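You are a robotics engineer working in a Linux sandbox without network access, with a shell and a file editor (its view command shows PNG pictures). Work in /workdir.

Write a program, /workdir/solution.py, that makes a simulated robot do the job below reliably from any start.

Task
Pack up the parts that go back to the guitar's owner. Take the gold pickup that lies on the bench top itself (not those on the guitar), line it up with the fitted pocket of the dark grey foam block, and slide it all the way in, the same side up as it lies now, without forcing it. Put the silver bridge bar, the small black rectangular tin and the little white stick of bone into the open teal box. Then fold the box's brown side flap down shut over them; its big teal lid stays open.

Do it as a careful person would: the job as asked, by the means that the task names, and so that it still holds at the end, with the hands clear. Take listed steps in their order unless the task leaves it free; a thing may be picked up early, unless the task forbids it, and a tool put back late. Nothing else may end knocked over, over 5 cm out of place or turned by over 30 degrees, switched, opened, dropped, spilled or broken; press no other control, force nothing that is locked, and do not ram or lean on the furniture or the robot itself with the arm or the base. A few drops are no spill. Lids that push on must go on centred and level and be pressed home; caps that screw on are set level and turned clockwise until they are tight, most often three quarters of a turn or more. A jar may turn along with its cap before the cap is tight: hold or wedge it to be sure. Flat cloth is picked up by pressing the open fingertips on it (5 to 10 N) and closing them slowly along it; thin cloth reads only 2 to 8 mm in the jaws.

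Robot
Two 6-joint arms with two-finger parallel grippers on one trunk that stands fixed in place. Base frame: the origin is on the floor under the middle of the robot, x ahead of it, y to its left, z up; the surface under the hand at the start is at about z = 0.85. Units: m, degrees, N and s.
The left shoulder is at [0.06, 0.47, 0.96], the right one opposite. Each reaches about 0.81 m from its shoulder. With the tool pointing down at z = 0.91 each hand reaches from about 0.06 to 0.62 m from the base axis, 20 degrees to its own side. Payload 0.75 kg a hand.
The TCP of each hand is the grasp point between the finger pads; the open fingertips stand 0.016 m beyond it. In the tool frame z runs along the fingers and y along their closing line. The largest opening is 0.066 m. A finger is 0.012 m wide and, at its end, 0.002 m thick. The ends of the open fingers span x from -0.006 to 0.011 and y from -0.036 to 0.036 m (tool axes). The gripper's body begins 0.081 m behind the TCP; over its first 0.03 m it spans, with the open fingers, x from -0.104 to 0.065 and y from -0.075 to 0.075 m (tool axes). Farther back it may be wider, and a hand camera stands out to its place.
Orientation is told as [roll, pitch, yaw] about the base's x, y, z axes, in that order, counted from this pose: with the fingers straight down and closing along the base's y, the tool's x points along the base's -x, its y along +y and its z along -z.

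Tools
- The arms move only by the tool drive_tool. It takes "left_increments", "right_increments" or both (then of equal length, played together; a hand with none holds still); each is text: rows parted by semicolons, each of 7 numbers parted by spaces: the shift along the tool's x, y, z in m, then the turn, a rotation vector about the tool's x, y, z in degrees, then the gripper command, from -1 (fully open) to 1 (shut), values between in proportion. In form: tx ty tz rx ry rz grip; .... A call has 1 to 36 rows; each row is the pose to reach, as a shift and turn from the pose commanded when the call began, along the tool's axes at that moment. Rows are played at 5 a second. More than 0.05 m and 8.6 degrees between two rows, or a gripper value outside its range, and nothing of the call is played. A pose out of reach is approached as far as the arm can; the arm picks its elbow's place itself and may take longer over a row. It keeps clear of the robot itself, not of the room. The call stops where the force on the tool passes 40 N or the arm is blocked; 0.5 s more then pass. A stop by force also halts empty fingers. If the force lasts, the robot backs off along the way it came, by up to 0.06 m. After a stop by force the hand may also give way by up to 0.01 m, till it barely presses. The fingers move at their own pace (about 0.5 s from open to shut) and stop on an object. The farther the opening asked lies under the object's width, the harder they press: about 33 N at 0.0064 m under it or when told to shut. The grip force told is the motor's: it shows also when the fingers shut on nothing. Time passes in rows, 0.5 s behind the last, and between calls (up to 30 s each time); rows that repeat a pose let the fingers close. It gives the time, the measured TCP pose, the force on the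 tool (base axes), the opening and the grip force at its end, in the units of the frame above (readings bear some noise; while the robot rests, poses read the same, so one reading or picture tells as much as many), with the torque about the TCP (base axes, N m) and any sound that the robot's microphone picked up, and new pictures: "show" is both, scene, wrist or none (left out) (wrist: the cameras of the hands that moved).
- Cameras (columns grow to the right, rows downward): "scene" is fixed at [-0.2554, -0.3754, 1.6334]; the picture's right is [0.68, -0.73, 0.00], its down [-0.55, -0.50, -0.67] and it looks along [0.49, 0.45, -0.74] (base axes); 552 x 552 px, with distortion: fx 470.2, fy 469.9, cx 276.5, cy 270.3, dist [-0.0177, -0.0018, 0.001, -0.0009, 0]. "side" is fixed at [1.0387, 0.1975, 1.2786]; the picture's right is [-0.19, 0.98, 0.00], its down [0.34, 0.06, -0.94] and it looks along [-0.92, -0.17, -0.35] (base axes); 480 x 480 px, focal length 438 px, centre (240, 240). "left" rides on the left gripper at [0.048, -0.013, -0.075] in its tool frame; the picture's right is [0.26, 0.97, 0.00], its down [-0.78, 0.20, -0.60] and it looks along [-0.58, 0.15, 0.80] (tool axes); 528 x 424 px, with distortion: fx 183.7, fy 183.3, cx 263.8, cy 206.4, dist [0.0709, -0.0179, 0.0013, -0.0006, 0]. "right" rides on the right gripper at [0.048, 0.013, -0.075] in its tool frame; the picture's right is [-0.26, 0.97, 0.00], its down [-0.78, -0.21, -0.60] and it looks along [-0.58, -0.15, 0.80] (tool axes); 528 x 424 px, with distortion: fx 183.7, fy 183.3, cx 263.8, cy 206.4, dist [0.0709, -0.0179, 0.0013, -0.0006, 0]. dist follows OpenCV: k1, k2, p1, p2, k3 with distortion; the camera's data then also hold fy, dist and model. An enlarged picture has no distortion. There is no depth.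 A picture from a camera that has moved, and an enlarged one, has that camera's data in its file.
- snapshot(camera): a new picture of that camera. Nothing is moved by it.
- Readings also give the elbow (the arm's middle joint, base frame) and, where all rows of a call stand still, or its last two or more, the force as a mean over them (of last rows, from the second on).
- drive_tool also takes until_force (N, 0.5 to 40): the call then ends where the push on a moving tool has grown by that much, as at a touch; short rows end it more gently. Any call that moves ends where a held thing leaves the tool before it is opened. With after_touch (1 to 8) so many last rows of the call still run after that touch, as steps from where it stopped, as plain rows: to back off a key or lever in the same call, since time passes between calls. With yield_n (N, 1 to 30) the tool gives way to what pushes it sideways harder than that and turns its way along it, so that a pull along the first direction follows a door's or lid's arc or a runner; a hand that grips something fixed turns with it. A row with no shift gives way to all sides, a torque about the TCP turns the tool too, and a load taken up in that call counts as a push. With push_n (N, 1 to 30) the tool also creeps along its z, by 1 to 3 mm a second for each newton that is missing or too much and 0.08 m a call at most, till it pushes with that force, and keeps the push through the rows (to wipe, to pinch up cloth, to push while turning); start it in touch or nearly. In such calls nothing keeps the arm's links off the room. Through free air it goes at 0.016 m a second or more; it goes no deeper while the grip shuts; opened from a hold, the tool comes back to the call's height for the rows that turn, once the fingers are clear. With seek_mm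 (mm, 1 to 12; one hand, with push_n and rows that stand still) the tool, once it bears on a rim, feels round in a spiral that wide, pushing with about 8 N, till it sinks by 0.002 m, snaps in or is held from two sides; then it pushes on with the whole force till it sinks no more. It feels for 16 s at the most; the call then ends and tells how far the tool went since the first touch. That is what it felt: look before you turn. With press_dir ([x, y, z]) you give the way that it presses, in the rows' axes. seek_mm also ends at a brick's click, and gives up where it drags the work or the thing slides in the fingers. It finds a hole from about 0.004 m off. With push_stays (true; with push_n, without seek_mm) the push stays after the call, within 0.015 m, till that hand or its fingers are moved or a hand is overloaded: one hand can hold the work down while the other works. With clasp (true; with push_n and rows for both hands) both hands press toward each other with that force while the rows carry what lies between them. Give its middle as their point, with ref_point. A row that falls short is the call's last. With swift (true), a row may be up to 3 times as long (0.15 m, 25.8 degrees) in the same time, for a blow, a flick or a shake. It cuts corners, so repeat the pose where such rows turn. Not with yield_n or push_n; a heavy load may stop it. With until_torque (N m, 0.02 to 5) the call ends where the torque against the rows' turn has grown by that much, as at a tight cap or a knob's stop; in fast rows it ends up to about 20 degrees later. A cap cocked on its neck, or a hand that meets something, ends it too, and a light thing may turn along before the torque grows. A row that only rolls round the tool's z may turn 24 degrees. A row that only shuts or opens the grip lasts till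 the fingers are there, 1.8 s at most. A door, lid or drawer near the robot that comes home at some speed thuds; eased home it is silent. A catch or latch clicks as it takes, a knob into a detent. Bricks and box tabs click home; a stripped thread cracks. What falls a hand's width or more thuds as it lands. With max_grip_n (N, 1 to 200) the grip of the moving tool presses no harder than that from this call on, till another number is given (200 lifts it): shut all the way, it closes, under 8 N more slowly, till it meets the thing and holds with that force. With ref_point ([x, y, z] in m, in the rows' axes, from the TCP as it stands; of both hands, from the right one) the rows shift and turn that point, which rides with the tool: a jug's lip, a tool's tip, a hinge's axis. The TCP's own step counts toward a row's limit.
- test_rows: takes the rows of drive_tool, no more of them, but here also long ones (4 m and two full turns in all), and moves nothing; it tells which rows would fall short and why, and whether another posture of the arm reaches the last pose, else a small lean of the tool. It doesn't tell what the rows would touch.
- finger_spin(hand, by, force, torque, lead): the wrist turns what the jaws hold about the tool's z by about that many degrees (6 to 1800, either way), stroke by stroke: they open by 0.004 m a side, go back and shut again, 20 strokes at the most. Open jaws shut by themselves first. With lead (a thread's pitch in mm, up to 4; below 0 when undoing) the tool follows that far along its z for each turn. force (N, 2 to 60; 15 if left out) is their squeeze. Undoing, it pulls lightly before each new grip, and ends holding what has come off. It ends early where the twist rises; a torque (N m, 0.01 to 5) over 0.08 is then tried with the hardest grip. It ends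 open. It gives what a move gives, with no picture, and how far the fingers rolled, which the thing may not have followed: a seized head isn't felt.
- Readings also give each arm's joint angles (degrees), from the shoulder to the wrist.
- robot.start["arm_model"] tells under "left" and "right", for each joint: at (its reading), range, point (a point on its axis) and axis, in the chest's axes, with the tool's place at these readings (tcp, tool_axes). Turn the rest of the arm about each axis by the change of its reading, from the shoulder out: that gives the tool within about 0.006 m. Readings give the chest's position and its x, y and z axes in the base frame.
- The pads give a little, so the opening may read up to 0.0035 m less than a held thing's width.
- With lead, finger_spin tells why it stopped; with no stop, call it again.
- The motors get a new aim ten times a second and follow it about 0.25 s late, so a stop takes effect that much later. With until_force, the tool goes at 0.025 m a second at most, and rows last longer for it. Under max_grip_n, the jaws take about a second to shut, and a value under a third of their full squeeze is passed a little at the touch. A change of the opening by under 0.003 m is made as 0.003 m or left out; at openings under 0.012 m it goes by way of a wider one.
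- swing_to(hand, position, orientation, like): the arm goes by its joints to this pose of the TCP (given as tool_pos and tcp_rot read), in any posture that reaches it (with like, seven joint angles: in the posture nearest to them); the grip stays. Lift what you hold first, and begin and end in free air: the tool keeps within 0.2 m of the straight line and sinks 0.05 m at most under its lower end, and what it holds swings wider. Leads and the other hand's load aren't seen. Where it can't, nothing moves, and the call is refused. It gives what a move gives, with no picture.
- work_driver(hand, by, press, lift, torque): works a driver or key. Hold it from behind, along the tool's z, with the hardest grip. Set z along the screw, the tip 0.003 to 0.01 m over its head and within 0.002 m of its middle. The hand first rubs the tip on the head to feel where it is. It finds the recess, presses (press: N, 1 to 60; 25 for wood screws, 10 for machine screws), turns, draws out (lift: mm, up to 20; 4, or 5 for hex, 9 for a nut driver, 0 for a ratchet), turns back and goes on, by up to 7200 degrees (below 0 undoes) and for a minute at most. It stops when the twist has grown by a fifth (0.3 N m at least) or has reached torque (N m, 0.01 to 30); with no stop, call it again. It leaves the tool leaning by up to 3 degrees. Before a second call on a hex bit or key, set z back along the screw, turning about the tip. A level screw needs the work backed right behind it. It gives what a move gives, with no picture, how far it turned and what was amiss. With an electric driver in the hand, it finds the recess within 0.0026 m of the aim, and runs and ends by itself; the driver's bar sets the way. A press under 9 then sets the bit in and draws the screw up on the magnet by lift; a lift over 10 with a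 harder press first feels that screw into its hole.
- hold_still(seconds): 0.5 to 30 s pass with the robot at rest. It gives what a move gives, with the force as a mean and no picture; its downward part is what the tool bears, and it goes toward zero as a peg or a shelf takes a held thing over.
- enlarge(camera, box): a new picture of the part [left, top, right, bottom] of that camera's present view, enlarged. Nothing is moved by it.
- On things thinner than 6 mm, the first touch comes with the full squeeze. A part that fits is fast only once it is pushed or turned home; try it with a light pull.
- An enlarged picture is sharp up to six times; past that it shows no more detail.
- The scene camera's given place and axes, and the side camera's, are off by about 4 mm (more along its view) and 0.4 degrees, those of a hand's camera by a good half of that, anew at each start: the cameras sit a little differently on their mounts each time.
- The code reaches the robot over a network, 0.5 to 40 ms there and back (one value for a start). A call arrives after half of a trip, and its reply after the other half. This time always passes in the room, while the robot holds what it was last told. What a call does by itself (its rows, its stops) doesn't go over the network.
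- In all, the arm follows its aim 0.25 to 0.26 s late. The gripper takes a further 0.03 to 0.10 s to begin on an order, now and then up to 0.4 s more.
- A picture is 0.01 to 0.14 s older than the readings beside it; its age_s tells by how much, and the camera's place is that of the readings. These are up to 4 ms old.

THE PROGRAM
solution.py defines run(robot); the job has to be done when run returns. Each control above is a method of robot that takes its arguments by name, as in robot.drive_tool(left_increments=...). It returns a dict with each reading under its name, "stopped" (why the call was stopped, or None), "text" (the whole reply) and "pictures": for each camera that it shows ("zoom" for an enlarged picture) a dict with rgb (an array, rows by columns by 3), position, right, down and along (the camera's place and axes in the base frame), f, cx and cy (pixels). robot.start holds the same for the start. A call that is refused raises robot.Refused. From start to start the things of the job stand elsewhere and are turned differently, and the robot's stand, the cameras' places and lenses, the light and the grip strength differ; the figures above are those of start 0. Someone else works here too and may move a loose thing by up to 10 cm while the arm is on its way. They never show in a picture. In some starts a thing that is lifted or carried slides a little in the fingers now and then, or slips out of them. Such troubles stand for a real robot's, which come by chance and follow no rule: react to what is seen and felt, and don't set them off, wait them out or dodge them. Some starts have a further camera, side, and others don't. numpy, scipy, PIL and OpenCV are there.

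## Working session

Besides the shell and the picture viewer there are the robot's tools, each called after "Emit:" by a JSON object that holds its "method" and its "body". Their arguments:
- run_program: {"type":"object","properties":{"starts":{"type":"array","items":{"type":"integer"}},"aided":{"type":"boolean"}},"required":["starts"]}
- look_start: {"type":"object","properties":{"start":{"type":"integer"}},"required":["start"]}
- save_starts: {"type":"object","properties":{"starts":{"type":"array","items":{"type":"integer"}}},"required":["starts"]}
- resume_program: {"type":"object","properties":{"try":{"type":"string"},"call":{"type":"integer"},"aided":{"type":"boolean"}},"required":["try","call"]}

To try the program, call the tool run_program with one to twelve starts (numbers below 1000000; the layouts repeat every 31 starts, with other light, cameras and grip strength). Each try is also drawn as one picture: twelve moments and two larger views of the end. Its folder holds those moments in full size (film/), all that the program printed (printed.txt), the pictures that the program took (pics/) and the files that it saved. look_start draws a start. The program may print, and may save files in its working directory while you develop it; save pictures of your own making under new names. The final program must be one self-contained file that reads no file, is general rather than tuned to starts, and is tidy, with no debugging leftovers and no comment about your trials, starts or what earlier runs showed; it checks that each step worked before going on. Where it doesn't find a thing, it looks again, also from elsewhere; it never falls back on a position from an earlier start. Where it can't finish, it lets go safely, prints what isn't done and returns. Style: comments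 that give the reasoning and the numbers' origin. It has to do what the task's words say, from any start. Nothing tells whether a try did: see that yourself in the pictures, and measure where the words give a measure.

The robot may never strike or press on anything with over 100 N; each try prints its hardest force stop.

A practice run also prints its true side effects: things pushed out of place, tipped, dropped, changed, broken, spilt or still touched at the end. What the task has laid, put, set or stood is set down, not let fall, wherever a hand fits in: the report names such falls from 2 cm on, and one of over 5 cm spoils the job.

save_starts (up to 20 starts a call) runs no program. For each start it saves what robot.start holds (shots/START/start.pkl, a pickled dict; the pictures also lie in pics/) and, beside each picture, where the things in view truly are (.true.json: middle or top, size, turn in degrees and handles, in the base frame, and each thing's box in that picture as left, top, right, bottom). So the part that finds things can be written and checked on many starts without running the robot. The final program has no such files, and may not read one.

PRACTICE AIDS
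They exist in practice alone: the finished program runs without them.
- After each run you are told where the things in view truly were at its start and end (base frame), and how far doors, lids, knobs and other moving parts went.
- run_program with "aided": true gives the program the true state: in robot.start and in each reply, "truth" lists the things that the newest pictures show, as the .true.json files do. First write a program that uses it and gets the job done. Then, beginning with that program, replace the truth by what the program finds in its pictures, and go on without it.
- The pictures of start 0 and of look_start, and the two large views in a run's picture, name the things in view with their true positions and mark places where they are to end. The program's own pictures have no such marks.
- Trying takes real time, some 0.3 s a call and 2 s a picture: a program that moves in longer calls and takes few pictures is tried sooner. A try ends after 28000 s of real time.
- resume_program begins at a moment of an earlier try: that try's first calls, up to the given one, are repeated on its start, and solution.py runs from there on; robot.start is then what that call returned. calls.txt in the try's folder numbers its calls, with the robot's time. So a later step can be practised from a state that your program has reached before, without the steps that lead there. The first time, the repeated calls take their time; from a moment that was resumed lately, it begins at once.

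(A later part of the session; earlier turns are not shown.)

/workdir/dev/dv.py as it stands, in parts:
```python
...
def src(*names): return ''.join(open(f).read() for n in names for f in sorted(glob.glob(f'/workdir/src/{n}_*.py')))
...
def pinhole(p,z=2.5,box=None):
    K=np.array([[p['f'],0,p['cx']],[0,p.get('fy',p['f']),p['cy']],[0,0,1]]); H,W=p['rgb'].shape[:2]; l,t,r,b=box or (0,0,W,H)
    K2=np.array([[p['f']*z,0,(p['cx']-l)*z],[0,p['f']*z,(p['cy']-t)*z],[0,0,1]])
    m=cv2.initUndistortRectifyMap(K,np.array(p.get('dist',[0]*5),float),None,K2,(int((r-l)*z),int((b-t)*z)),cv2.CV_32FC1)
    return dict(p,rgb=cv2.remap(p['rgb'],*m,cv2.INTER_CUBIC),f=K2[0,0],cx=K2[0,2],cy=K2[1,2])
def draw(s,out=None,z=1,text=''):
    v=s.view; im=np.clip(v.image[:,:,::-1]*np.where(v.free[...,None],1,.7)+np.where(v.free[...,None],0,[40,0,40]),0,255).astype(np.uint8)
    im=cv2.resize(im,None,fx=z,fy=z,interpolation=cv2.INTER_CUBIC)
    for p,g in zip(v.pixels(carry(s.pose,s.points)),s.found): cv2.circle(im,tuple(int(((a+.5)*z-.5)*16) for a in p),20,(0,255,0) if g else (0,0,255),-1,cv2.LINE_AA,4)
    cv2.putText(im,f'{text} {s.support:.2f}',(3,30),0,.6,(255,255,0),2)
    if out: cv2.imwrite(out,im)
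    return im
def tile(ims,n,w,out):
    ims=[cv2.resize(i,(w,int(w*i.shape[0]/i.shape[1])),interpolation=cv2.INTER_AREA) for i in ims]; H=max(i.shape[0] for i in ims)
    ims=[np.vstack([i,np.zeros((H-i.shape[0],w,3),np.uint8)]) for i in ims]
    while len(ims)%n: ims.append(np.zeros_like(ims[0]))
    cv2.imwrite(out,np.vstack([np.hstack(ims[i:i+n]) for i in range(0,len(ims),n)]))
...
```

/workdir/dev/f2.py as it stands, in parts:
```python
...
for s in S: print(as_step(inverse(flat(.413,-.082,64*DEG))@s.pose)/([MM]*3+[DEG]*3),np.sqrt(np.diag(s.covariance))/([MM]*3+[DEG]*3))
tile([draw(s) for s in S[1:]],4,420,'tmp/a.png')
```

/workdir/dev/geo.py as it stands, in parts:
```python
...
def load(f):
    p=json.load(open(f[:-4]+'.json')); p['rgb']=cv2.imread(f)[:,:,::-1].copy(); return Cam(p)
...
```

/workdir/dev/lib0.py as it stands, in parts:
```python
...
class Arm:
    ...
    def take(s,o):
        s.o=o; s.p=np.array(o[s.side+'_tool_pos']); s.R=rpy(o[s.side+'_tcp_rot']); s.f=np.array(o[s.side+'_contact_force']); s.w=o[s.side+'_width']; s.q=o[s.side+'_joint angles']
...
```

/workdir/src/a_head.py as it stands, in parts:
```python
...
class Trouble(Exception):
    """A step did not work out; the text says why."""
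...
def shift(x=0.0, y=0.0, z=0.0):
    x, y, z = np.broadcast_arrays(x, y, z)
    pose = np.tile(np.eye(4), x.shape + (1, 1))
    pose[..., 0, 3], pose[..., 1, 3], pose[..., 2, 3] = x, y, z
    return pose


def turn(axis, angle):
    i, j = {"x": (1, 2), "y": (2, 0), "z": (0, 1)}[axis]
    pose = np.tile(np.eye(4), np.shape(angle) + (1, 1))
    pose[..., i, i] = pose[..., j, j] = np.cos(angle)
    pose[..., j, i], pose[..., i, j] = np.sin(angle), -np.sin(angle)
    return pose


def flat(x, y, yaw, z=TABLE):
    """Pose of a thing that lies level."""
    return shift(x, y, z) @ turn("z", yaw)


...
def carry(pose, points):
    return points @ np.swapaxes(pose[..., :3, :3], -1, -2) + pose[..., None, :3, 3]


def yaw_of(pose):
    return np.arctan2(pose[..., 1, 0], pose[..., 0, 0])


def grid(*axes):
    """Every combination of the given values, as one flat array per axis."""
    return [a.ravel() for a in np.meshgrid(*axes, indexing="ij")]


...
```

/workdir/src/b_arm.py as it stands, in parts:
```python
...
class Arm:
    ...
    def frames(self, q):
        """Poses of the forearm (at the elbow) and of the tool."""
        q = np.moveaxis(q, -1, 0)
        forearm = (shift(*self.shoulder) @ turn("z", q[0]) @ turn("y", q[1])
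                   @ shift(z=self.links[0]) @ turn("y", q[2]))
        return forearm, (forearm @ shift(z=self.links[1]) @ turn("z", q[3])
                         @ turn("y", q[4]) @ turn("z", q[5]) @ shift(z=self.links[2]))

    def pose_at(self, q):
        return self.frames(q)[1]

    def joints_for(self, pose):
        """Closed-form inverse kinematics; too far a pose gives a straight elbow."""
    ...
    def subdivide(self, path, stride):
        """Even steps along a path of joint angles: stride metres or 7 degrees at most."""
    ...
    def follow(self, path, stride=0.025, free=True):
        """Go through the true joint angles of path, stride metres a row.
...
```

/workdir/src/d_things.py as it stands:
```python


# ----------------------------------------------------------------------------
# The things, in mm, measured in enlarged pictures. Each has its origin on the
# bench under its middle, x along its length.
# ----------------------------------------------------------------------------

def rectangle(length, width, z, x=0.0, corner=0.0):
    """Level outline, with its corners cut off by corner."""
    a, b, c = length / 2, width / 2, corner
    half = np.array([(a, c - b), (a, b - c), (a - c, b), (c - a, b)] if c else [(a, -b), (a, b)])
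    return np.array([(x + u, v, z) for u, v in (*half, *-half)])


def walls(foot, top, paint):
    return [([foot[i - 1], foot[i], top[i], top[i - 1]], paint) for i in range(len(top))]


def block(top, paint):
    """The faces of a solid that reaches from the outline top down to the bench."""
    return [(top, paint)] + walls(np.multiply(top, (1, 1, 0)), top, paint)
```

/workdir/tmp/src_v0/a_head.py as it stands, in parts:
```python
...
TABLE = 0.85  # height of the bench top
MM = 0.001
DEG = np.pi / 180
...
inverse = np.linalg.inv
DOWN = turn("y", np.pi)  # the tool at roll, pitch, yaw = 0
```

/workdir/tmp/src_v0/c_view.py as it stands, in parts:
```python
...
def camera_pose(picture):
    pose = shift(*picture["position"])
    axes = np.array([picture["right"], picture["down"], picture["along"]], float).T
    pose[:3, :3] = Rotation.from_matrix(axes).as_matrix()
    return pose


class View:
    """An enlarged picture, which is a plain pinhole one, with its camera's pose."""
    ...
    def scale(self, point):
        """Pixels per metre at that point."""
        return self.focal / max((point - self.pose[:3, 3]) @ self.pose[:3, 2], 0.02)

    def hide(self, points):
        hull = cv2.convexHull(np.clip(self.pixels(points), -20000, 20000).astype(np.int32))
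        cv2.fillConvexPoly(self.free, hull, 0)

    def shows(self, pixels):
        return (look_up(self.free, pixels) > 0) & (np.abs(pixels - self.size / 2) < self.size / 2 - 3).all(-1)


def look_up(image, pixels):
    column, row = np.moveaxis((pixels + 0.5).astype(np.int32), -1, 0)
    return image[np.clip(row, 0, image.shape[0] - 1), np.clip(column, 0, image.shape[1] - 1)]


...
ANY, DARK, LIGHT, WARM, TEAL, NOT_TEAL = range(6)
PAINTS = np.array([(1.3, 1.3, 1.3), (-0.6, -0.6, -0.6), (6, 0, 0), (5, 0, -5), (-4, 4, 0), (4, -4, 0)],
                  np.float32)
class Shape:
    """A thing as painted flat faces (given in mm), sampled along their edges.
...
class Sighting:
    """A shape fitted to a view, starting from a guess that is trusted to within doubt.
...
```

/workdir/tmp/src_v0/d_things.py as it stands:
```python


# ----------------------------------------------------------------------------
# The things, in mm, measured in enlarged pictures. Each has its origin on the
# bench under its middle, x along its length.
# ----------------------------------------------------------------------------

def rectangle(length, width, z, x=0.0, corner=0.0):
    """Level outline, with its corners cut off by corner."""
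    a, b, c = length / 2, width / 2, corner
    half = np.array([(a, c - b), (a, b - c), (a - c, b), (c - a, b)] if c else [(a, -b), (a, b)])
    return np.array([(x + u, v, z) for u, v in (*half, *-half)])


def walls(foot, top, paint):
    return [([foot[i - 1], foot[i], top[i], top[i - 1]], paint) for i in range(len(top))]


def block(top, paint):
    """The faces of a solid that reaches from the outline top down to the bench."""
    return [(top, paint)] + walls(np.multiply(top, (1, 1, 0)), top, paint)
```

```bash
cd /workdir; python3 - <<'E'
s=open('src/c_view.py').read()
s=s.replace('''def look_up(image, pixels):''','''class Camera:
    def __init__(self, robot, name):
        self.robot, self.name = robot, name
        picture = robot.start["pictures"][name]
        self.plain = View(picture, camera_pose(picture))

    def zoom(self, points):
        """An enlarged picture that just holds the points, as far as they are in sight."""
        size = self.plain.size
        pixels = np.clip(self.plain.pixels(points), 0, size)
        low, high = pixels.min(0), pixels.max(0)
        extent = size * np.clip(((high - low) / size).max(), 1 / 6, 0.9)  # sharp up to six times
        corner = np.clip((low + high - extent) / 2, 0, size - extent)
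        reply = self.robot.enlarge(camera=self.name, box=[int(v) for v in (*corner, *corner + extent)])
        return View(reply["pictures"]["zoom"], self.plain.pose)


def look_up(image, pixels):''')
s+='''

def likely_poses(view, shape, cells, yaws, grain, count):
    """Try the shape lying level on every cell at every yaw; return the best few poses.

    Each edge is probed a grain inside and a grain outside for the step of its paint.
    """
    cells = cells[view.shows(view.pixels(cells))]
    if not len(cells):
        return []
    smooth = cv2.GaussianBlur(view.image, (0, 0), 0.3 * grain * view.scale(cells.mean(0)))
    levels = (np.log(smooth + 10) @ PAINTS.T).ravel()
    projection = (np.array([[view.focal, 0, view.centre[0]], [0, view.focal, view.centre[1]], [0, 0, 1]])
                  @ view.pose[:3, :3].T).T
    scores = np.zeros((len(cells), len(yaws)))
    patches = (cells[:, :2] // 0.12) @ [100, 1]  # within a patch the same edges show
    for patch in np.unique(patches):
        near = patches == patch
        origins = ((cells[near] - view.pose[:3, 3]) @ projection).T.astype(np.float32)[..., None]
        for k, yaw in enumerate(yaws):
            edges = shape.edges(view, shift(*cells[near].mean(0)) @ turn("z", yaw))
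            points, paint, _, across = (part[::len(part) // 40 + 1] for part in edges)
            rise, shown = 0, True
            for side in (1, -1):
                probes = carry(turn("z", yaw), points + side * grain * across) @ projection
                u, v, w = origins + probes.T.astype(np.float32)[:, None]
                u, v = (u / w + 0.5).astype(np.int32), (v / w + 0.5).astype(np.int32)
                index = v * view.size[0] + u
                shown &= (u >= 0) & (u < view.size[0]) & (v >= 0) & (v < view.size[1])
                shown &= view.free.take(index, mode="clip") > 0
                rise += side * levels.take(index * len(PAINTS) + paint, mode="clip")
            rise = np.where(paint == ANY, np.abs(rise), rise).clip(-0.5, 1)
            scores[near, k] = (rise * shown).sum(1) / np.maximum(shown.sum(1), 0.7 * len(points))
    poses = []
    for _ in range(count):
        cell, k = np.unravel_index(scores.argmax(), scores.shape)
        poses.append(shift(*cells[cell]) @ turn("z", yaws[k]))
        scores[np.ix_(np.linalg.norm(cells - cells[cell], axis=1) < 4 * grain,
                      np.cos(yaws - yaws[k]) > 0.9)] = -1
    return poses
'''
open('src/c_view.py','w').write(s)

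s=open('src/d_things.py').read()
s+='''

def slab(x, y, z, frame=np.eye(4)):
    """An obstacle that spans these ranges of the frame: its pose and its half sizes."""
    spans = np.array([x, y, z]) * MM
    pose = frame @ shift(*spans.mean(1) / MM)
    pose[:3, 3] *= MM
    return pose, np.ptp(spans, axis=1) / 2


class Thing:
    """grain: the step of a search for it. half_turn: it looks the same turned by 180 degrees."""

    def __init__(self, name, shape, size, grain, zone, solids=None, half_turn=True):
        self.name, self.shape, self.zone = name, shape, zone
        self.size, self.grain = np.array(size) * MM, grain * MM
        length, width, height = size
        self.solids = solids or [slab((-length / 2, length / 2), (-width / 2, width / 2), (0, height))]
        period = np.pi if half_turn else 2 * np.pi
        self.yaws = np.linspace(0, period, int(period * length / 2.5 / grain), endpoint=False)
        self.pose = None  # not found yet
        self.seen_by = None  # the hand whose camera gave the pose

    def outline(self, border=0.0):
        """Points that frame the thing for a picture."""
        return np.vstack([carry(self.pose, self.shape.points[::4]) + border * np.array(d)
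                          for d in ((1, 0, 0), (-1, 0, 0), (0, 1, 0), (0, -1, 0))])


# The box's flap hinges on its -x wall and its lid on its +y wall.
BOX_RIM, BOX_FLOOR = 56.5, 3.0
FLAP_HINGE = shift(-64.7, 0, 57)
FLAP_OPEN = 126 * DEG
LID = shift(0, 66.9, 58) @ turn("z", -90 * DEG) @ turn("y", -118.2 * DEG)


def box_shape(flap_angle):
    rim = rectangle(130.2, 133.4, BOX_RIM)
    flap = carry(FLAP_HINGE @ turn("y", -flap_angle) @ shift(z=np.array([0.8, 0.5])),
                 np.array([(-1.5, -63, 0), (61.7, -54.3, 0), (61.7, 51.9, 0), (-1.5, 62.5, 0)]))
    lid = carry(LID, rectangle(138.7, 130, 1.9, x=66.35))
    tuck = carry(LID, np.array([(135.7, -62, 0), (135.7, 62, 0), (135.7, 62, -18), (135.7, -62, -18)]))
    lining = [(63.8, -65, BOX_FLOOR), (63.8, 65, BOX_FLOOR), (63.8, 65, 56.8), (63.8, -65, 56.8)]
    stripe = [(-65.1, -66.9, 0), (65.1, -66.9, 0), (65.1, -66.9, 7.1), (-65.1, -66.9, 7.1)]
    return Shape([*walls(rim * (1, 1, 0), rim, TEAL), (flap[0], TEAL), (flap[1], LIGHT), (lid, TEAL),
                  (lining, WARM), (stripe, WARM)], [(rim * (1, 1, 0), TEAL), (tuck, TEAL)], spacing=3)


def box_solids(flap_angle):
    sides = [slab((-65, 65), (s * 64, s * 67), (0, 57)) for s in (1, -1)]
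    sides += [slab((s * 62, s * 65), (-67, 67), (0, 57)) for s in (1, -1)]
    return [*sides, slab((0, 136), (-65, 65), (-1, 2), LID), slab((133, 136), (-62, 62), (-19, 0), LID),
            slab((0, 62), (-62, 62), (-1, 1), FLAP_HINGE @ turn("y", -flap_angle))]


# The foam's origin is under the middle of its pocket.
FOAM_TOP, POCKET_FLOOR, POCKET = 24.6, 4.0, (71.6, 38.6)
FOAM_OUTLINE = [(-55.88, 59.49), (48.04, 65.89), (53.85, -58.8), (-45.62, -58.43)]
PICKUP_BODY = (70.0, 37.2, 17.4)


def foam_shape():
    pocket = [(rectangle(*POCKET, FOAM_TOP + 0.02), ANY), (rectangle(86.6, 13.9, FOAM_TOP + 0.01), ANY)]
    return Shape(block([(x, y, FOAM_TOP) for x, y in FOAM_OUTLINE], DARK) + pocket)


def pickup_shape():
    """It lies face down: two feet and the coiled cable stand up from its back."""
    top, cable = rectangle(70, 37.56, 17.4, corner=1.5), rectangle(72, 24, 25, corner=8)
    faces = [(top, WARM), *walls(rectangle(69.8, 36.5, 0.5, corner=1.5), top, WARM),
             *((rectangle(8.9, 12.2, 28.8, x), WARM) for x in (-38, 38))]
    return Shape(faces, [(cable, WARM), *walls(rectangle(68, 24, 17.4, corner=8), cable, WARM)], spacing=1.2)


def plain_shape(size, corner, paint):
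    return Shape(block(rectangle(*size, corner=corner), paint), spacing=1.2)


def small_part(name, size, corner, paint, grain):
    part = Thing(name, plain_shape(size, corner, paint), size, grain, (-0.5, -0.02))
    part.shape_in_box = plain_shape(size, corner, NOT_TEAL)
    return part


def make_things():
    """zone: the range of y in which a thing is looked for first."""
    return (Thing("box", box_shape(FLAP_OPEN), (130, 134, BOX_RIM), 8, (-0.22, 0.12),
                  box_solids(FLAP_OPEN), half_turn=False),
            Thing("foam block", foam_shape(), (108, 126, FOAM_TOP), 5, (0.0, 0.34),
                  [slab((-55, 53), (-59, 65), (0, FOAM_TOP))], half_turn=False),
            Thing("pickup", pickup_shape(), (85, 37.2, 29), 4, (0.15, 0.55)),
            small_part("bridge", (84, 12, 14), 3, ANY, 3),
            small_part("tin", (44, 30, 10), 1.5, DARK, 3),
            small_part("bone", (43, 5, 8), 0, LIGHT, 2))
'''
open('src/d_things.py','w').write(s)
E
cat > src/e_hand.py <<'E'


# ----------------------------------------------------------------------------
# The hand: its bulk, its camera, and getting about without touching anything
# ----------------------------------------------------------------------------

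# Sections of a finger in the tool frame, mm: z, x from, x to, thickness.
FINGER = np.array([(-78, -30, 27, 24), (-56, -30, 27, 24), (-19, -15, 18, 19), (16, -6, 11, 3)])


def finger_balls(opening):
    """Both fingers as balls: rows of x, y, z and radius."""
    z, share, side = grid([14.5, 12, 9, 5, 0, -6, -13, -21, -31, -43, -56, -70], np.linspace(0, 1, 4), (1, -1))
    low, high, thick = (np.interp(z, FINGER[:, 0], column) for column in FINGER.T[1:])
    return np.c_[low + thick / 2 + share * (high - low - thick), side * (opening / MM + thick) / 2,
                 z, thick / 2] * MM


def packed_balls(*spans):
    """Balls of 13 mm that fill a block, given by its ranges in mm."""
    centres = grid(*(np.linspace(a + 10, b - 10, round((b - a - 20) / 15) + 1) for a, b in spans))
    return np.c_[np.transpose(centres), np.full(len(centres[0]), 13)] * MM


BODY = np.vstack([packed_balls((-46, 30), (-76, 76), (-112, -78)),  # the fingers' rail
                  packed_balls((-106, -30), (-28, 28), (-150, -79)),  # the bracket opposite the camera
                  packed_balls((25, 66), (-28, 28), (-100, -62)),  # the camera
                  [(0, 0, z, 0.045) for z in (-0.13, -0.16, -0.19, -0.22)]])  # the wrist
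FOREARM = np.array([(0, 0, z, 0.04) for z in np.arange(0.1, 0.3, 0.03)])
CLUTTER_X, CLUTTER_TOP = 0.49, TABLE + 0.06  # the guitar and the tools that lie behind the work


def fingertip_shape():
    """The ends of the open fingers as the hand camera sees them."""
    faces, blanks = [], []
    for side in (1, -1):
        tip = np.array([(-1.25, 0, 16), (9.1, 0, 16), (9.1, 2, 16)])
        waist = np.array([(-13.3, 3.2, -19), (17.5, 3.5, -19), (15.05, 19, -19)])
        tip, waist, root = ((ring + (0, 33, 0)) * (1, side, 1) for ring in (tip, waist, 1.3 * waist - 0.3 * tip))
        faces += walls(tip, waist, DARK)[1:]
        blanks += walls(waist, root, DARK)[1:]
    return Shape(faces, blanks, spacing=1.5)


def crowding(gap):
    """Cost of a clearance: nothing from 12 mm on, and ruled out at none."""
    return np.inf if gap <= 0 else max(0, 1 - gap / (12 * MM)) ** 2


class Hand(Arm):
    def __init__(self, robot, side, things):
        super().__init__(robot, side)
        self.things = things
        self.camera = Camera(robot, side)
        self.mount = inverse(self.read) @ self.camera.plain.pose
        self.calibrated = False
        self.load, self.hold = None, None  # the thing in the fingers, and its pose in the tool frame

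    def look(self, points, mask=True):
        """A picture of the points, with the fingers and, if mask, the load marked as in the way."""
        self.camera.plain.pose = self.pose @ self.mount
        view = self.camera.zoom(points)
        for side in (1, -1):
            rings = [[(x, side * (self.width / 2 / MM + y), z + 1) for x in (low, high) for y in (-1, thick)]
                     for z, low, high, thick in FINGER[1:]]
            for pair in zip(rings, rings[1:]):
                view.hide(carry(self.pose, np.vstack(pair) * MM))
        if self.load and mask:
            view.hide(carry(self.pose @ self.hold, self.load.shape.points * 1.05))
        return view

    def sight_fingers(self):
        """Fit the open fingers, which tell how the camera really sits on the hand."""
        shape = fingertip_shape()
        self.camera.plain.pose = self.mount
        return Sighting(self.camera.zoom(shape.points * (1.3, 1.2, 1.3)), shape, np.eye(4),
                        np.repeat([2.5 * MM, 1e-5], 3), 8 * MM)

    def gap(self, centres, radii, ignore=None):
        """Least distance from balls to the known things, less the doubt about their places."""
        least = np.inf
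        for thing in self.things:
            if thing.pose is not None and thing not in (ignore, self.load):
                doubt = 2 if thing.seen_by is self else 10 if self.calibrated else 25
                for frame, half in thing.solids:
                    outside = np.maximum(np.abs(carry(inverse(thing.pose @ frame), centres)) - half, 0)
                    least = min(least, (np.sqrt((outside ** 2).sum(-1)) - radii).min() - doubt * MM)
        return least

    def clearance(self, q, opening=None, ignore=None):
        """Least room around fingers, load, hand and forearm over a stack of joint angles."""
        forearm, tool = self.frames(q)
        front = finger_balls(self.width if opening is None else opening)
        if self.load:
            points = carry(self.hold, self.load.shape.points[::4])
            front = np.vstack([front, np.c_[points, np.full(len(points), MM)]])
        body = np.concatenate([carry(tool, BODY[:, :3]), carry(forearm, FOREARM[:, :3])], 1)
        radii = np.r_[BODY[:, 3], FOREARM[:, 3]]
        ground = np.where(body[..., 0] + radii > CLUTTER_X, CLUTTER_TOP, TABLE + 0.01)
        return min((body[..., 2] - radii - ground).min(), self.gap(body, radii),
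                   self.gap(carry(tool, front[:, :3]), front[:, 3], ignore))

    def sees(self, q, thing):
        """Whether nothing stands between the camera and the thing."""
        eye = (self.pose_at(q) @ self.mount)[:3, 3]
        ends = carry(thing.pose, thing.size * [(-0.3, 0, 1), (0.3, 0, 1)])
        return self.gap(np.linspace(ends + 0.1 * (eye - ends), eye, 50), -MM, thing) > -25 * MM * (
            not self.calibrated) - 1.01 * MM

    def choose(self, paths, costs, extra_cost, purpose):
        """The cheapest of many tool paths that the arm can follow: its index and joint angles.

        Costs count in radians of lean. extra_cost(index, joint angles) is dear to
        work out, so it is asked only of paths that can still win.
        """
        q = self.joints_for(paths)
        spare = self.spare(q).min(-1)
        costs = costs + 0.3 * np.clip(1 - spare / (15 * DEG), 0, 1) + 0.02 * np.abs(q[:, 0, 5] - self.q[5])
        best, least = None, np.inf
        for index in np.argsort(costs):
            if costs[index] >= least:
                break
            if spare[index] > 0:
                total = costs[index] + extra_cost(index, q[index])
                if total < least:
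                    best, least = index, total
        if best is None:
            raise Trouble(f"the {self.side} hand has no room to {purpose}")
        return best, q[best]

    def heading(self, point):
        """A turn about z that makes x point from the shoulder toward the point."""
        return turn("z", np.arctan2(*(point - self.shoulder)[1::-1]))

    def vantage(self, point, distance, outward=0, sideways=0, spin=0, thing=None):
        """Joint angles that aim the fingers at the point, as near as may be to the view asked for."""
        leans = np.arange(-40, 51, 10)
        far, out, side, spun = grid((1, 1.3, 1.7), leans, leans[:-1], np.arange(-150, 151, 30))
        poses = (shift(*point) @ self.heading(point) @ turn("y", -out * DEG) @ turn("x", side * DEG)
                 @ turn("z", spun * DEG) @ DOWN @ shift(z=-far * distance))
        costs = 0.7 * (far - 1) + (np.hypot(out - outward, side - sideways) + 0.15 * np.abs(spun - spin)) * DEG

        def extra_cost(_, q):
            return crowding(self.clearance(q) - 8 * MM) if not thing or self.sees(q[0], thing) else np.inf

        return self.choose(poses[:, None], costs, extra_cost, "look")[1][0]

    def exits(self, q, height):
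        """Postures at that height above and around q, leaning out as far as reach needs."""
        pose = self.pose_at(q)
        heading = self.heading(pose[:3, 3])
        leaned = heading @ turn("y", -np.arange(0, 50, 8) * DEG) @ heading.T @ shift(*-pose[:3, 3]) @ pose
        for aside, way in [(0, 0), *zip(*grid((0.05, 0.11), np.arange(6) * 60 * DEG))]:
            x, y = pose[:2, 3] + aside * np.array([np.cos(way), np.sin(way)])
            postures = self.joints_for(shift(x, y, max(height, pose[2, 3])) @ leaned)
            yield from ((aside, posture) for posture in postures[self.spare(postures) > 2 * DEG][:1])

    def route(self, goal):
        """The lowest way to goal that keeps 15 mm from things, or as much as its ends do."""
        ends = np.array([self.q, goal])
        room = min(15 * MM, self.clearance(ends) - 2 * MM)
        low = self.pose_at(ends)[:, 2, 3].min()

        def clear(a, b):
            steps = self.subdivide([a, b], 0.015)
            return self.pose_at(steps)[:, 2, 3].min() > low - 8 * MM and self.clearance(steps) >= room

        if clear(*ends):
            return [goal]
        for height in np.arange(low + 0.02, TABLE + 0.34, 0.03):
            outs, ins = ([way for way in self.exits(end, height) if clear(end, way[1])] for end in ends)
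            for (_, a), (_, b) in sorted(((a, b) for a in outs for b in ins), key=lambda p: p[0][0] + p[1][0]):
                if clear(a, b):
                    return [a, b, goal]
        raise Trouble(f"the {self.side} hand finds no free way")

    def travel(self, goal):
        self.follow(self.route(goal))

    def go_straight(self, poses, stride=0.01, free=True):
        """Follow tool poses that lie close together."""
        q = self.joints_for(np.array(poses))
        if self.spare(q).min() < -2 * DEG:
            raise Trouble(f"the {self.side} hand cannot reach")
        self.follow(q, stride, free)
E
cat > dev/w.py <<'E'
from dv import *
exec(src('d','e'))
NAMES={'box':'pickup box','foam block':'foam tray pocket','pickup':'new neck pickup','bridge':'nickel guitar bridge','tin':'pick tin','bone':'bone nut blank'}
def truth(st):
    out={}
    for f in glob.glob(f'/workdir/shots/{st}/pics/*.true.json'):
        t=json.load(open(f)); t=t if isinstance(t,list) else t['things']
        for x in t:
            for k,n in NAMES.items():
                if x['name']==n: out[k]=flat(*(x.get('centre') or x['top'])[:2],x['yaw']*DEG)
    return out
def start(st):
    class R: start=pickle.load(open(f'/workdir/shots/{st}/start.pkl','rb'))
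    return R
E
python3 - <<'E'
import sys; sys.path.insert(0,'/workdir/dev')
from w import *
R=start(0); T=truth(0); print(T.keys())
th=make_things(); h=Hand(R,'left',th); print(h.links,len(BODY),[len(t.yaws) for t in th],[len(t.shape.points) for t in th])
ims=[]
for st in range(8):
    S=start(st)
    for side in ('left','right'):
        h=Hand(S,side,th); pic=pinhole(S.start['pictures'][side],2,(110,110,420,300))
        s=Sighting(View(pic,h.mount),fingertip_shape(),np.eye(4),np.repeat([2.5*MM,1e-5],3),8*MM); ims.append(draw(s,text=str(s.pose[:3,3]/MM)))
tile(ims,4,400,'tmp/a.png')
E
```

```text
dict_keys(['pickup', 'foam block', 'bridge', 'box', 'tin', 'bone'])
[np.float64(0.3058137668581975), np.float64(0.3000170161840825), np.float64(0.1997157480020041)] 176 [40, 54, 26, 35, 18, 27] [1128, 975, 824, 660, 488, 296]
```

View /workdir/tmp/a.png

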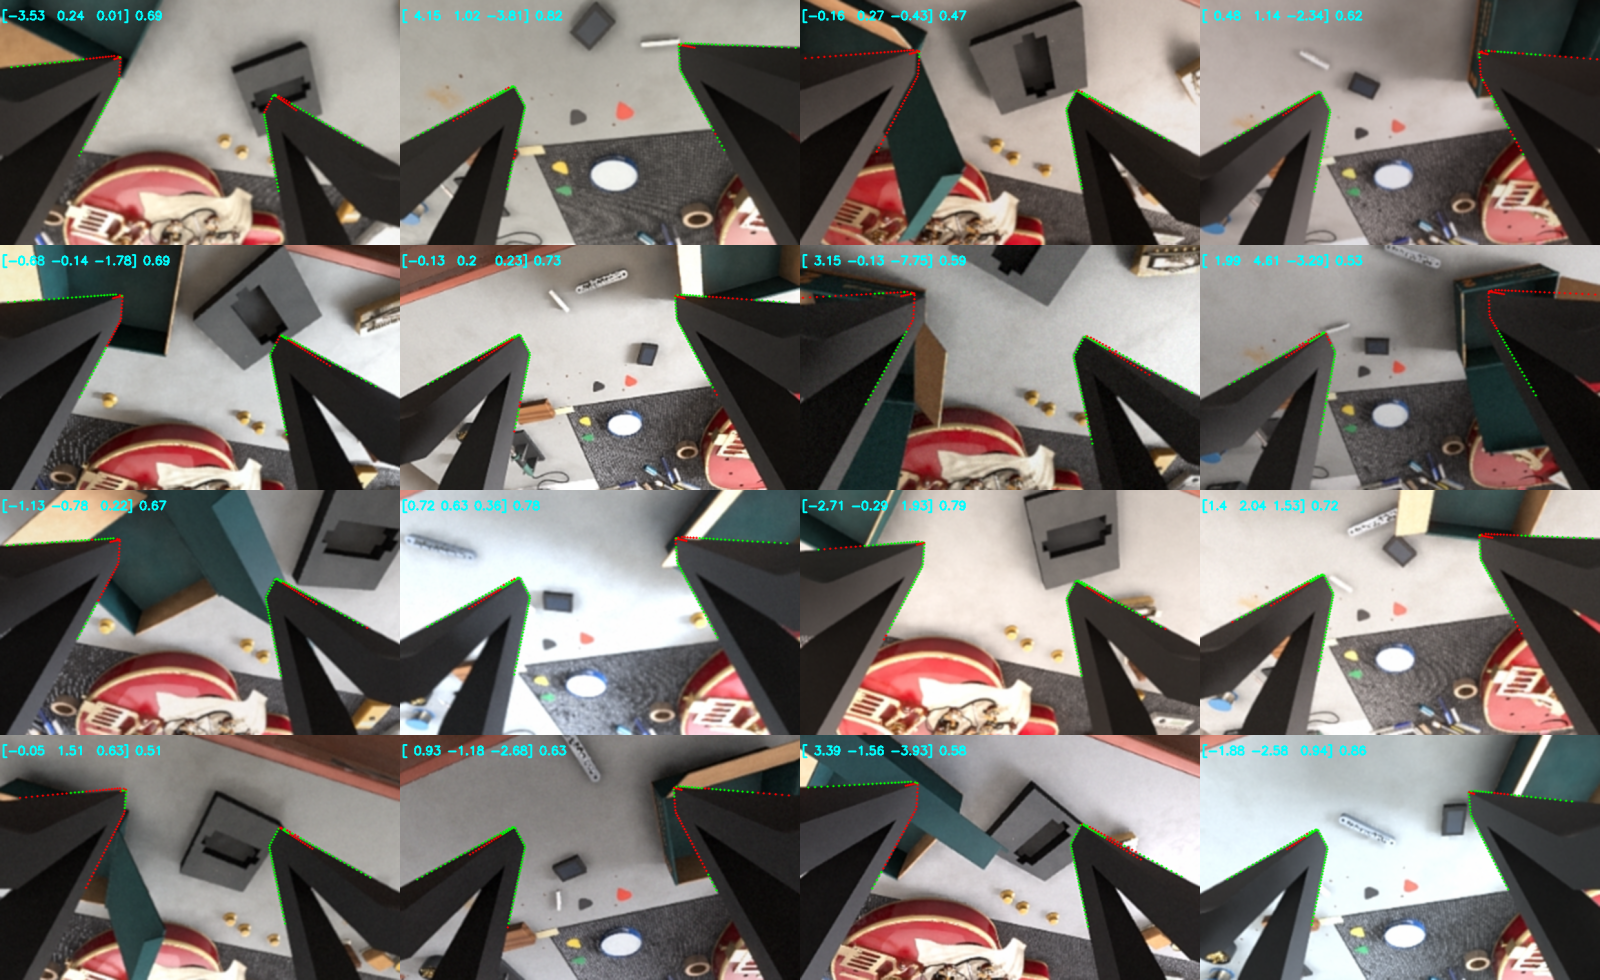

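```bash
cd /workdir; cat > src/f_plan.py <<'E'


# ----------------------------------------------------------------------------
# Choosing how to take, seat, set down and fold. Each plan weighs many tool
# paths and gives back the one that leans least and has room and reach.
# ----------------------------------------------------------------------------

FINGER_ROOM = 12 * MM  # the fingers open this much wider than the thing
HOVER = np.array([75, 50, 25, 12, 0]) * MM  # heights of an approach, along the tool


def plan_grasp(hand, thing, onward=None):
    """Returns the tool pose in the thing's frame and the width between the fingers.

    onward(hold) adds the cost of what is to be done with the thing, held that way.
    """
    length, width = thing.size[:2]
    if thing.name == "pickup":
        # The fingers cannot enter the pocket, so they take only the top 9 mm.
        along, spin, pitch, roll = grid([0], (0, 180), np.arange(-30, 31, 10), [0])
        height = (PICKUP_BODY[2] - 9) * MM
    else:
        along, spin, pitch, roll = grid(np.arange(-3, 4) * length / 8, (0, 180, 90, 270),
                                        np.arange(-48, 49, 12), np.arange(-30, 31, 10))
        height = 1.5 * MM
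    endwise = spin % 180 == 90
    widths = np.where(endwise, length, width)
    pitch, roll = pitch * DEG, roll * DEG
    height = height + 6 * MM * np.abs(np.sin(pitch)) + (widths / 2 + 2 * MM) * np.abs(np.sin(roll))
    grasps = (shift(along, 0, height) @ turn("z", spin * DEG) @ turn("y", pitch) @ turn("x", roll)
              @ DOWN @ inverse(TIP))
    costs = np.abs(pitch) + 3 * np.abs(roll) + 2.5 * np.abs(along) / length + 0.7 * endwise
    costs[(widths + FINGER_ROOM > WIDE_OPEN) | (endwise & (along != 0)) | (height > 0.75 * thing.size[2])] = np.inf

    def extra_cost(index, q):
        cost = crowding(hand.clearance(q, widths[index] + FINGER_ROOM, ignore=thing))
        return cost + onward(inverse(grasps[index])) if onward and cost < np.inf else cost

    best, _ = hand.choose(thing.pose @ grasps[:, None] @ shift(z=-HOVER), costs, extra_cost,
                          f"take the {thing.name}")
    return grasps[best], widths[best]


def seating_poses(corner):
    """The pickup's way into the pocket, in the foam's frame; corner is a pair of signs.

    It has only 0.8 mm of play a side, less than the arm can aim. So it is tipped
    until one corner hangs lowest, that corner is dipped in 3 mm short of the
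    pocket's corner and slid home, and then the pickup is levelled while it leans
    on those two walls, which square it up.
    """
    # Inward from the pocket's corner and above the rim (mm), share of the tilt.
    inward, above, tilt = np.array([(3, 22, 1), (3, 6, 1), (3, -3, 1), (-0.5, -3, 1), (-1.2, -3, 0.5),
                                    (-2, -3.5, 0), (-1.2, -7, 0)]).T
    sx, sy = corner
    return (shift(sx * (POCKET[0] / 2 - inward) * MM, sy * (POCKET[1] / 2 - inward) * MM, (FOAM_TOP + above) * MM)
            @ turn("y", sx * tilt * 5.5 * DEG) @ turn("x", -sy * tilt * 10 * DEG)
            @ shift(-sx * PICKUP_BODY[0] / 2 * MM, -sy * PICKUP_BODY[1] / 2 * MM))


def plan_seating(hand, foam, hold):
    """Returns the pickup's poses in the foam's frame, and what they cost."""
    ways = np.array([seating_poses(corner) @ turn("z", spin)
                     for corner in zip(*grid((1, -1), (1, -1))) for spin in (0, np.pi)])
    paths = foam.pose @ ways @ inverse(hold)

    def extra_cost(_, q):
        return crowding(hand.clearance(q, PICKUP_BODY[1] * MM + FINGER_ROOM, ignore=foam))

    best, q = hand.choose(paths, 0.3 * np.arccos(-paths[:, 0, 2, 2]), extra_cost, "seat the pickup")
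    return ways[best], extra_cost(best, q)


def plan_placing(hand, box, spot):
    """Tool poses in the box's frame that lower the load to the floor near spot."""
    x, y, yaw, lean = grid(np.arange(-40, 41, 8) * MM, np.arange(-40, 41, 8) * MM,
                           np.arange(0, 360, 15) * DEG, np.arange(0, 31, 10) * DEG)
    heading = turn("z", -yaw_of(box.pose)) @ hand.heading(box.pose[:3, 3])
    parts = shift(x, y) @ heading @ turn("y", -lean) @ heading.T @ turn("z", yaw)
    corners = carry(parts, np.transpose(grid((-0.5, 0.5), (-0.5, 0.5), [0])) * hand.load.size)
    tools = parts @ inverse(hand.hold)
    tips = carry(tools, finger_balls(hand.width + FINGER_ROOM)[:8, :3])
    lowest = np.minimum(corners[..., 2].min(1), tips[..., 2].min(1) - MM)
    heights = np.array([72, 50, 32, 16, BOX_FLOOR]) * MM
    paths = shift(z=heights - lowest[:, None]) @ tools[:, None]
    costs = 2 * lean + 8 * np.hypot(x - spot[0], y - spot[1])
    fits = np.abs(corners[..., :2]).max((1, 2)) < 57 * MM  # 5 mm from the walls
    paths, costs = paths[fits], costs[fits]
    best, _ = hand.choose(box.pose @ paths, costs,
                          lambda _, q: crowding(hand.clearance(q, hand.width + FINGER_ROOM)),
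                          f"set the {hand.load.name} down")
    return paths[best]


def fingertip_arc(start):
    """The shut fingertips' way from behind the flap to its closed place: x, z from the hinge.

    Up to upright the flap's edge rides on the side of the fingers, which rise a
    little faster than it does, so that they lift it and do not shove the light
    box. From there the tips press on its back, 48 mm from the hinge.
    """
    angle = np.linspace(start, 0, 13)
    raised = np.clip((angle - 90 * DEG) / (36 * DEG), 0, 1)
    radius = np.interp(angle, [80 * DEG, 90 * DEG], [48, 61.7])
    drop = np.interp(angle, [80 * DEG, 90 * DEG], [0, 12]) + 6 * raised
    arc = np.c_[radius * np.cos(angle) - 9 * np.sin(angle), radius * np.sin(angle) - drop]
    behind = arc[0] + (-10 * np.sin(start), 8 * max(np.cos(start), 0))
    return np.vstack([behind + (0, 35), behind + (0, 12), behind, arc, arc[-1] - (0, 1)])


def plan_folding(hand, box, start):
    """Tool poses in the box's frame that fold the flap down from the angle start, and their cost."""
    y, spin, out, side = grid((-20, -35, 0), np.arange(0, 360, 30) * DEG, np.arange(0, 41, 10) * DEG,
                              np.arange(-20, 21, 10) * DEG)
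    heading = turn("z", -yaw_of(box.pose)) @ hand.heading(box.pose[:3, 3])
    turns = heading @ turn("y", -out) @ turn("x", side) @ heading.T @ turn("z", spin) @ DOWN
    x, z = (fingertip_arc(start) + FLAP_HINGE[[0, 2], 3]).T
    paths = shift(x * MM, y[:, None] * MM, z * MM) @ turns[:, None] @ inverse(TIP)
    # The fingers' backs slope, and so does a hand that leans over the flap: both would bear down on it.
    costs = (np.hypot(out, side) + 0.4 * np.abs(np.sin(spin)) + 3 * np.maximum(-turns[:, 0, 2], 0)
             + 0.004 * np.abs(y + 20))

    def extra_cost(_, q):
        return crowding(hand.clearance(q, 0))

    best, q = hand.choose(box.pose @ paths, costs, extra_cost, "fold the flap")
    return paths[best], costs[best] + extra_cost(best, q)
E
cat > dev/g1.py <<'E'
from w import *
import time
exec(src('f'))
SP=[(-.026,0),(.012,-.022),(.012,.022)]
def ang(R):
    return f'{np.arccos(-R[2,2])/DEG:.0f}'
for st in map(int,sys.argv[1:]) if sys.argv[1:] else range(31):
    t0=time.process_time(); R=start(st); T=truth(st); th=make_things(); L,Rt=[Hand(R,s,th) for s in('left','right')]
    for t in th: t.pose=T[t.name]
    box,foam,pu,*parts=th; out=f'{st}: '
    def own(h):
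        h.calibrated=True
        for t in th: t.seen_by=h
    def go(h,pose):
        q=h.joints_for(pose); r=h.route(q); z=h.pose_at(np.array(r))[:,2,3].max(); h.motors=q; return f'^{(z-TABLE)/MM:.0f}' if len(r)>1 else ''
    try:
        own(L)
        def onward(hold):
            try: return plan_seating(L,foam,hold)[1]
            except Trouble: return np.inf
        g,w=plan_grasp(L,pu,onward); L.width=w; L.motors=L.joints_for(pu.pose@g@shift(z=-.075)); L.load,L.hold=pu,inverse(g); way,c=plan_seating(L,foam,L.hold)
        out+=f'PU {ang(g)} seat c{c:.2f}{go(L,foam.pose@way[0]@g)} | '; L.load=None; pu.pose=foam.pose
    except Trouble as e: out+=f'!!{e} | '
    own(Rt); Rt.motors=Rt.vantage(box.pose[:3,3]+[0,0,.056],.18)
    for p,sp in zip(parts,SP):
        try:
            g,w=plan_grasp(Rt,p); Rt.width=w+FINGER_ROOM; out+=f'{p.name} a{(g@TIP)[0,3]/MM:.0f} w{w/MM:.0f} t{ang(g)} r{np.arcsin(g[2,1])/DEG:.0f} gap{Rt.clearance(Rt.joints_for(p.pose@g@shift(z=-HOVER)),None,p)/MM:.0f}'+go(Rt,p.pose@g@shift(z=-.075)); Rt.width=w
            Rt.load,Rt.hold=p,inverse(g); path=plan_placing(Rt,box,sp); out+=go(Rt,box.pose@path[0]); P=path[-1]@Rt.hold
            out+=f' ->({P[0,3]/MM:.0f},{P[1,3]/MM:.0f},{yaw_of(P)/DEG:.0f}) l{np.arccos(min(P[2,2],1))/DEG:.0f} gap{Rt.clearance(Rt.joints_for(box.pose@path),w+FINGER_ROOM)/MM:.0f} | '; p.pose=box.pose@P
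        except Trouble as e: out+=f'!!{e} | '
        Rt.load=None
    box.solids=box.solids[:-1]
    for h in (L,Rt):
        own(h)
        try: out+=f'{h.side[0]}{plan_folding(h,box,FLAP_OPEN)[1]:.2f} '
        except Trouble: out+=h.side[0]+'- '
    print(out,f'{time.process_time()-t0:.0f}s',flush=True)
E
export OMP_NUM_THREADS=1 OPENBLAS_NUM_THREADS=1; (python3 dev/g1.py $(seq 0 15) > tmp/o1 2>&1 &  python3 dev/g1.py $(seq 16 30) > tmp/o2 2>&1; wait); cat tmp/o1 tmp/o2
```

```text
0: PU 0 seat c0.00 | bridge a0 w12 t0 r0 gap44^233^140 ->(-8,0,135) l0 gap10 | tin a0 w30 t0 r0 gap27^140!!the right hand has no room to set the tin down | bone a0 w5 t0 r0 gap27^140 ->(32,8,0) l0 gap2 | l0.98 r0.00  31s
1: PU 10 seat c0.00 | bridge a0 w12 t0 r0 gap7^110 ->(-8,0,135) l0 gap10 | tin a0 w30 t0 r0 gap33 ->(32,24,180) l10 gap4 | bone a0 w5 t0 r0 gap66 ->(-16,-32,180) l0 gap1 | l0.25 r0.00  30s
2: PU 0 seat c0.00 | bridge a0 w12 t0 r0 gap28^110 ->(-8,0,-45) l0 gap10 | tin a0 w30 t0 r0 gap32^110!!the right hand has no room to set the tin down | bone a0 w5 t0 r0 gap66^109 ->(24,8,0) l0 gap2 | l2.46 r0.00  31s
3: PU 0 seat c0.00 | bridge a0 w12 t0 r0 gap35 ->(0,0,-90) l0 gap13 | tin a0 w30 t0 r0 gap32^110 ->(32,-16,180) l0 gap1 | bone a0 w5 t0 r0 gap66^112 ->(-32,-8,90) l10 gap3 | l0.35 r0.59  29s
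4: PU 0 seat c0.00 | bridge a0 w12 t0 r0 gap61 ->(8,-16,-135) l10 gap9 | tin a0 w30 t0 r0 gap25!!the right hand has no room to set the tin down | bone a0 w5 t0 r0 gap12!!the right hand has no room to set the bone down | l0.24 r0.17  28s
5: PU 0 seat c0.00 | bridge a0 w12 t24 r0 gap8^236^108 ->(0,0,120) l10 gap9 | tin a0 w30 t10 r10 gap7^114^112 ->(32,16,-0) l0 gap1 | bone a0 w5 t0 r0 gap32!!the right hand has no room to set the bone down | l3.70 r0.00  35s
6: PU 0 seat c0.00 | bridge a0 w12 t0 r0 gap13^110 ->(-8,-8,-45) l0 gap10 | tin a0 w30 t0 r0 gap27 ->(24,16,-150) l10 gap5 | bone a0 w5 t0 r0 gap16!!the right hand has no room to set the bone down | l0.51 r0.00  29s
7: PU 0 seat c0.00 | bridge a0 w12 t0 r0 gap32^110 ->(-8,0,-45) l0 gap10 | tin a0 w44 t36 r0 gap6^100!!the right hand has no room to set the tin down | bone a0 w5 t0 r0 gap17^110 ->(24,8,0) l0 gap2 | l- r0.00  23s
8: PU 0 seat c0.00 | bridge a0 w12 t0 r0 gap27^233^110 ->(0,0,90) l0 gap13 | tin a0 w30 t0 r0 gap17^140^110 ->(32,-16,-0) l0 gap1 | bone a0 w5 t24 r0 gap10^108^108 ->(32,32,60) l0 gap1 | l0.00 r2.02  22s
9: PU 0 seat c0.00 | bridge a0 w12 t30 r30 gap12^236^194 ->(8,16,180) l0 gap7 | tin a0 w30 t12 r0 gap11^141^141 ->(-0,-24,90) l10 gap6 | bone a0 w5 t0 r0 gap15^143^173 ->(-40,-16,-88) l20 gap1 | l0.20 r0.29  38s
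10: PU 0 seat c0.00 | bridge a0 w12 t0 r0 gap28^233^110 ->(-8,0,-45) l0 gap10 | tin a0 w30 t0 r0 gap37^110!!the right hand has no room to set the tin down | bone a0 w5 t0 r0 gap16^110 ->(24,8,0) l0 gap2 | l- r0.00  30s
11: PU 0 seat c0.00 | bridge a0 w12 t0 r0 gap13^233^140 ->(-8,0,135) l0 gap10 | tin a0 w30 t12 r0 gap12^140^140 ->(16,24,-120) l0 gap0 | bone a0 w5 t0 r0 gap32^140^140 ->(-16,-32,180) l0 gap1 | l- r0.00  38s
12: PU 0 seat c0.00 | bridge a0 w12 t0 r0 gap19^236^110 ->(-8,0,-45) l0 gap10 | tin a0 w30 t24 r0 gap11^196^196 ->(16,24,-134) l20 gap4 | bone a0 w5 t0 r0 gap32^173^172 ->(-32,-32,90) l10 gap5 | l0.72 r0.38  43s
13: PU 0 seat c0.00 | bridge a-21 w12 t12 r0 gap9^236^140 ->(-16,16,135) l0 gap11 | tin a0 w30 t0 r0 gap33^140^143 ->(-24,-24,-135) l10 gap1 | bone a0 w5 t0 r0 gap14^143^140 ->(32,8,0) l0 gap2 | l0.74 r0.00  36s
14: PU 10 seat c0.00 | bridge a0 w12 t0 r0 gap61 ->(-8,0,-45) l0 gap10 | tin a0 w30 t0 r0 gap33^112 ->(24,24,45) l20 gap6 | bone a0 w5 t0 r0 gap33^110 ->(-16,-32,180) l0 gap1 | l0.25 r0.00  34s
15: PU 0 seat c0.00 | bridge a0 w12 t26 r-9 gap12^236^106 ->(-24,8,-75) l0 gap5 | tin a0 w30 t0 r0 gap26^231^170 ->(24,-8,0) l0 gap7 | bone a0 w5 t0 r0 gap34^140!!the right hand has no room to set the bone down | l0.41 r0.00  39s
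16: PU 0 seat c0.00 | bridge a0 w12 t0 r0 gap61 ->(0,-8,-180) l0 gap14 | tin a0 w30 t0 r0 gap32^112 ->(-8,32,88) l20 gap7 | bone a0 w5 t0 r0 gap17^112 ->(32,24,-180) l10 gap0 | l0.35 r0.31  34s
17: PU 0 seat c0.00 | bridge a0 w12 t0 r0 gap27 ->(-0,-8,105) l10 gap11 | tin a0 w30 t0 r0 gap16 ->(32,8,0) l10 gap0 | bone a0 w5 t0 r0 gap33 ->(-40,-8,88) l20 gap2 | l0.23 r1.46  26s
18: PU 0 seat c0.00 | bridge a0 w12 t0 r0 gap15^110 ->(0,0,-90) l0 gap13 | tin a0 w30 t0 r0 gap26^110^110 ->(32,-16,0) l0 gap1 | bone a0 w5 t0 r0 gap66^110^111 ->(-32,16,-90) l10 gap3 | l0.17 r0.84  28s
19: PU 0 seat c0.00 | bridge a0 w12 t12 r0 gap10^233^111 ->(-16,8,135) l0 gap11 | tin a0 w30 t0 r0 gap32^201^172 ->(-32,-32,-135) l30 gap4 | bone a0 w5 t0 r0 gap66^172^170 ->(16,16,-45) l0 gap1 | l0.06 r1.65  40s
20: PU 0 seat c0.00 | bridge a0 w12 t0 r0 gap15^236^109 ->(-8,0,135) l0 gap10 | tin a0 w30 t0 r0 gap11^109!!the right hand has no room to set the tin down | bone a0 w5 t0 r0 gap28^110 ->(16,16,135) l0 gap1 | l- r0.00  31s
21: PU 0 seat c0.00 | bridge a0 w12 t12 r0 gap12 ->(-0,-8,-45) l0 gap9 | tin a0 w30 t0 r0 gap33^111 ->(32,16,-180) l10 gap1 | bone a0 w5 t0 r0 gap55 ->(-24,-32,90) l10 gap3 | l0.23 r1.46  26s
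22: PU 0 seat c0.10 | bridge a0 w12 t0 r0 gap40 ->(-24,0,74) l20 gap11 | tin a0 w30 t0 r0 gap32^113^112 ->(24,-8,-180) l10 gap6 | bone a0 w5 t0 r0 gap66 ->(16,32,17) l20 gap1 | l0.00 r2.45  14s
23: PU 0 seat c0.00 | bridge a0 w12 t24 r0 gap14^233^138 ->(0,-24,2) l20 gap12 | tin a0 w30 t0 r0 gap32^112^109 ->(-16,16,135) l0 gap1 | bone a0 w5 t0 r0 gap66^109!!the right hand has no room to set the bone down | l1.86 r0.00  40s
24: PU 0 seat c0.00 | bridge a0 w12 t0 r0 gap52^140 ->(-8,0,-45) l0 gap10 | tin a0 w30 t20 r20 gap8^110^113 ->(24,32,0) l0 gap4 | bone a0 w5 t0 r0 gap66^112^110 ->(-16,-32,0) l0 gap1 | l2.53 r0.00  29s
25: PU 0 seat c0.00 | bridge a0 w12 t0 r0 gap39 ->(0,-8,-0) l0 gap14 | tin a0 w30 t0 r0 gap29^112 ->(-8,32,73) l20 gap5 | bone a0 w5 t0 r0 gap66 ->(24,24,89) l20 gap0 | l0.17 r0.00  38s
26: PU 0 seat c0.00 | bridge a0 w12 t36 r0 gap9^236^157 ->(-8,8,90) l10 gap5 | tin a0 w44 t36 r0 gap5^160^160 ->(40,-16,90) l10 gap0 | bone a0 w5 t0 r0 gap33^142^172 ->(-40,-40,45) l20 gap1 | l0.63 r0.00  43s
27: PU 0 seat c0.00 | bridge a0 w12 t24 r0 gap17^106 ->(-8,-16,180) l0 gap9 | tin a0 w30 t0 r0 gap29^199!!the right hand has no room to set the tin down | bone a0 w5 t0 r0 gap26^139 ->(16,16,-45) l0 gap1 | l0.17 r0.65  36s
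28: PU 0 seat c0.00 | bridge a0 w12 t0 r0 gap25^110 ->(0,0,90) l0 gap13 | tin a0 w30 t24 r0 gap20^106^106 ->(-32,-16,180) l0 gap1 | bone a0 w5 t0 r0 gap16^109^110 ->(32,8,180) l0 gap1 | l0.23 r1.20  23s
29: PU 0 seat c0.00 | bridge a0 w12 t0 r0 gap51 ->(0,0,90) l0 gap13 | tin a0 w30 t16 r-10 gap9^110^113 ->(32,-0,-180) l10 gap1 | bone a0 w5 t0 r0 gap66^113 ->(-32,0,-45) l10 gap3 | l0.00 r1.69  32s
30: PU 0 seat c0.00 | bridge a0 w12 t0 r0 gap22^110 ->(-8,0,-45) l0 gap10 | tin a0 w30 t0 r0 gap33^110!!the right hand has no room to set the tin down | bone a0 w43 t24 r0 gap14!!the right hand has no room to set the bone down | l- r0.00  38s
```

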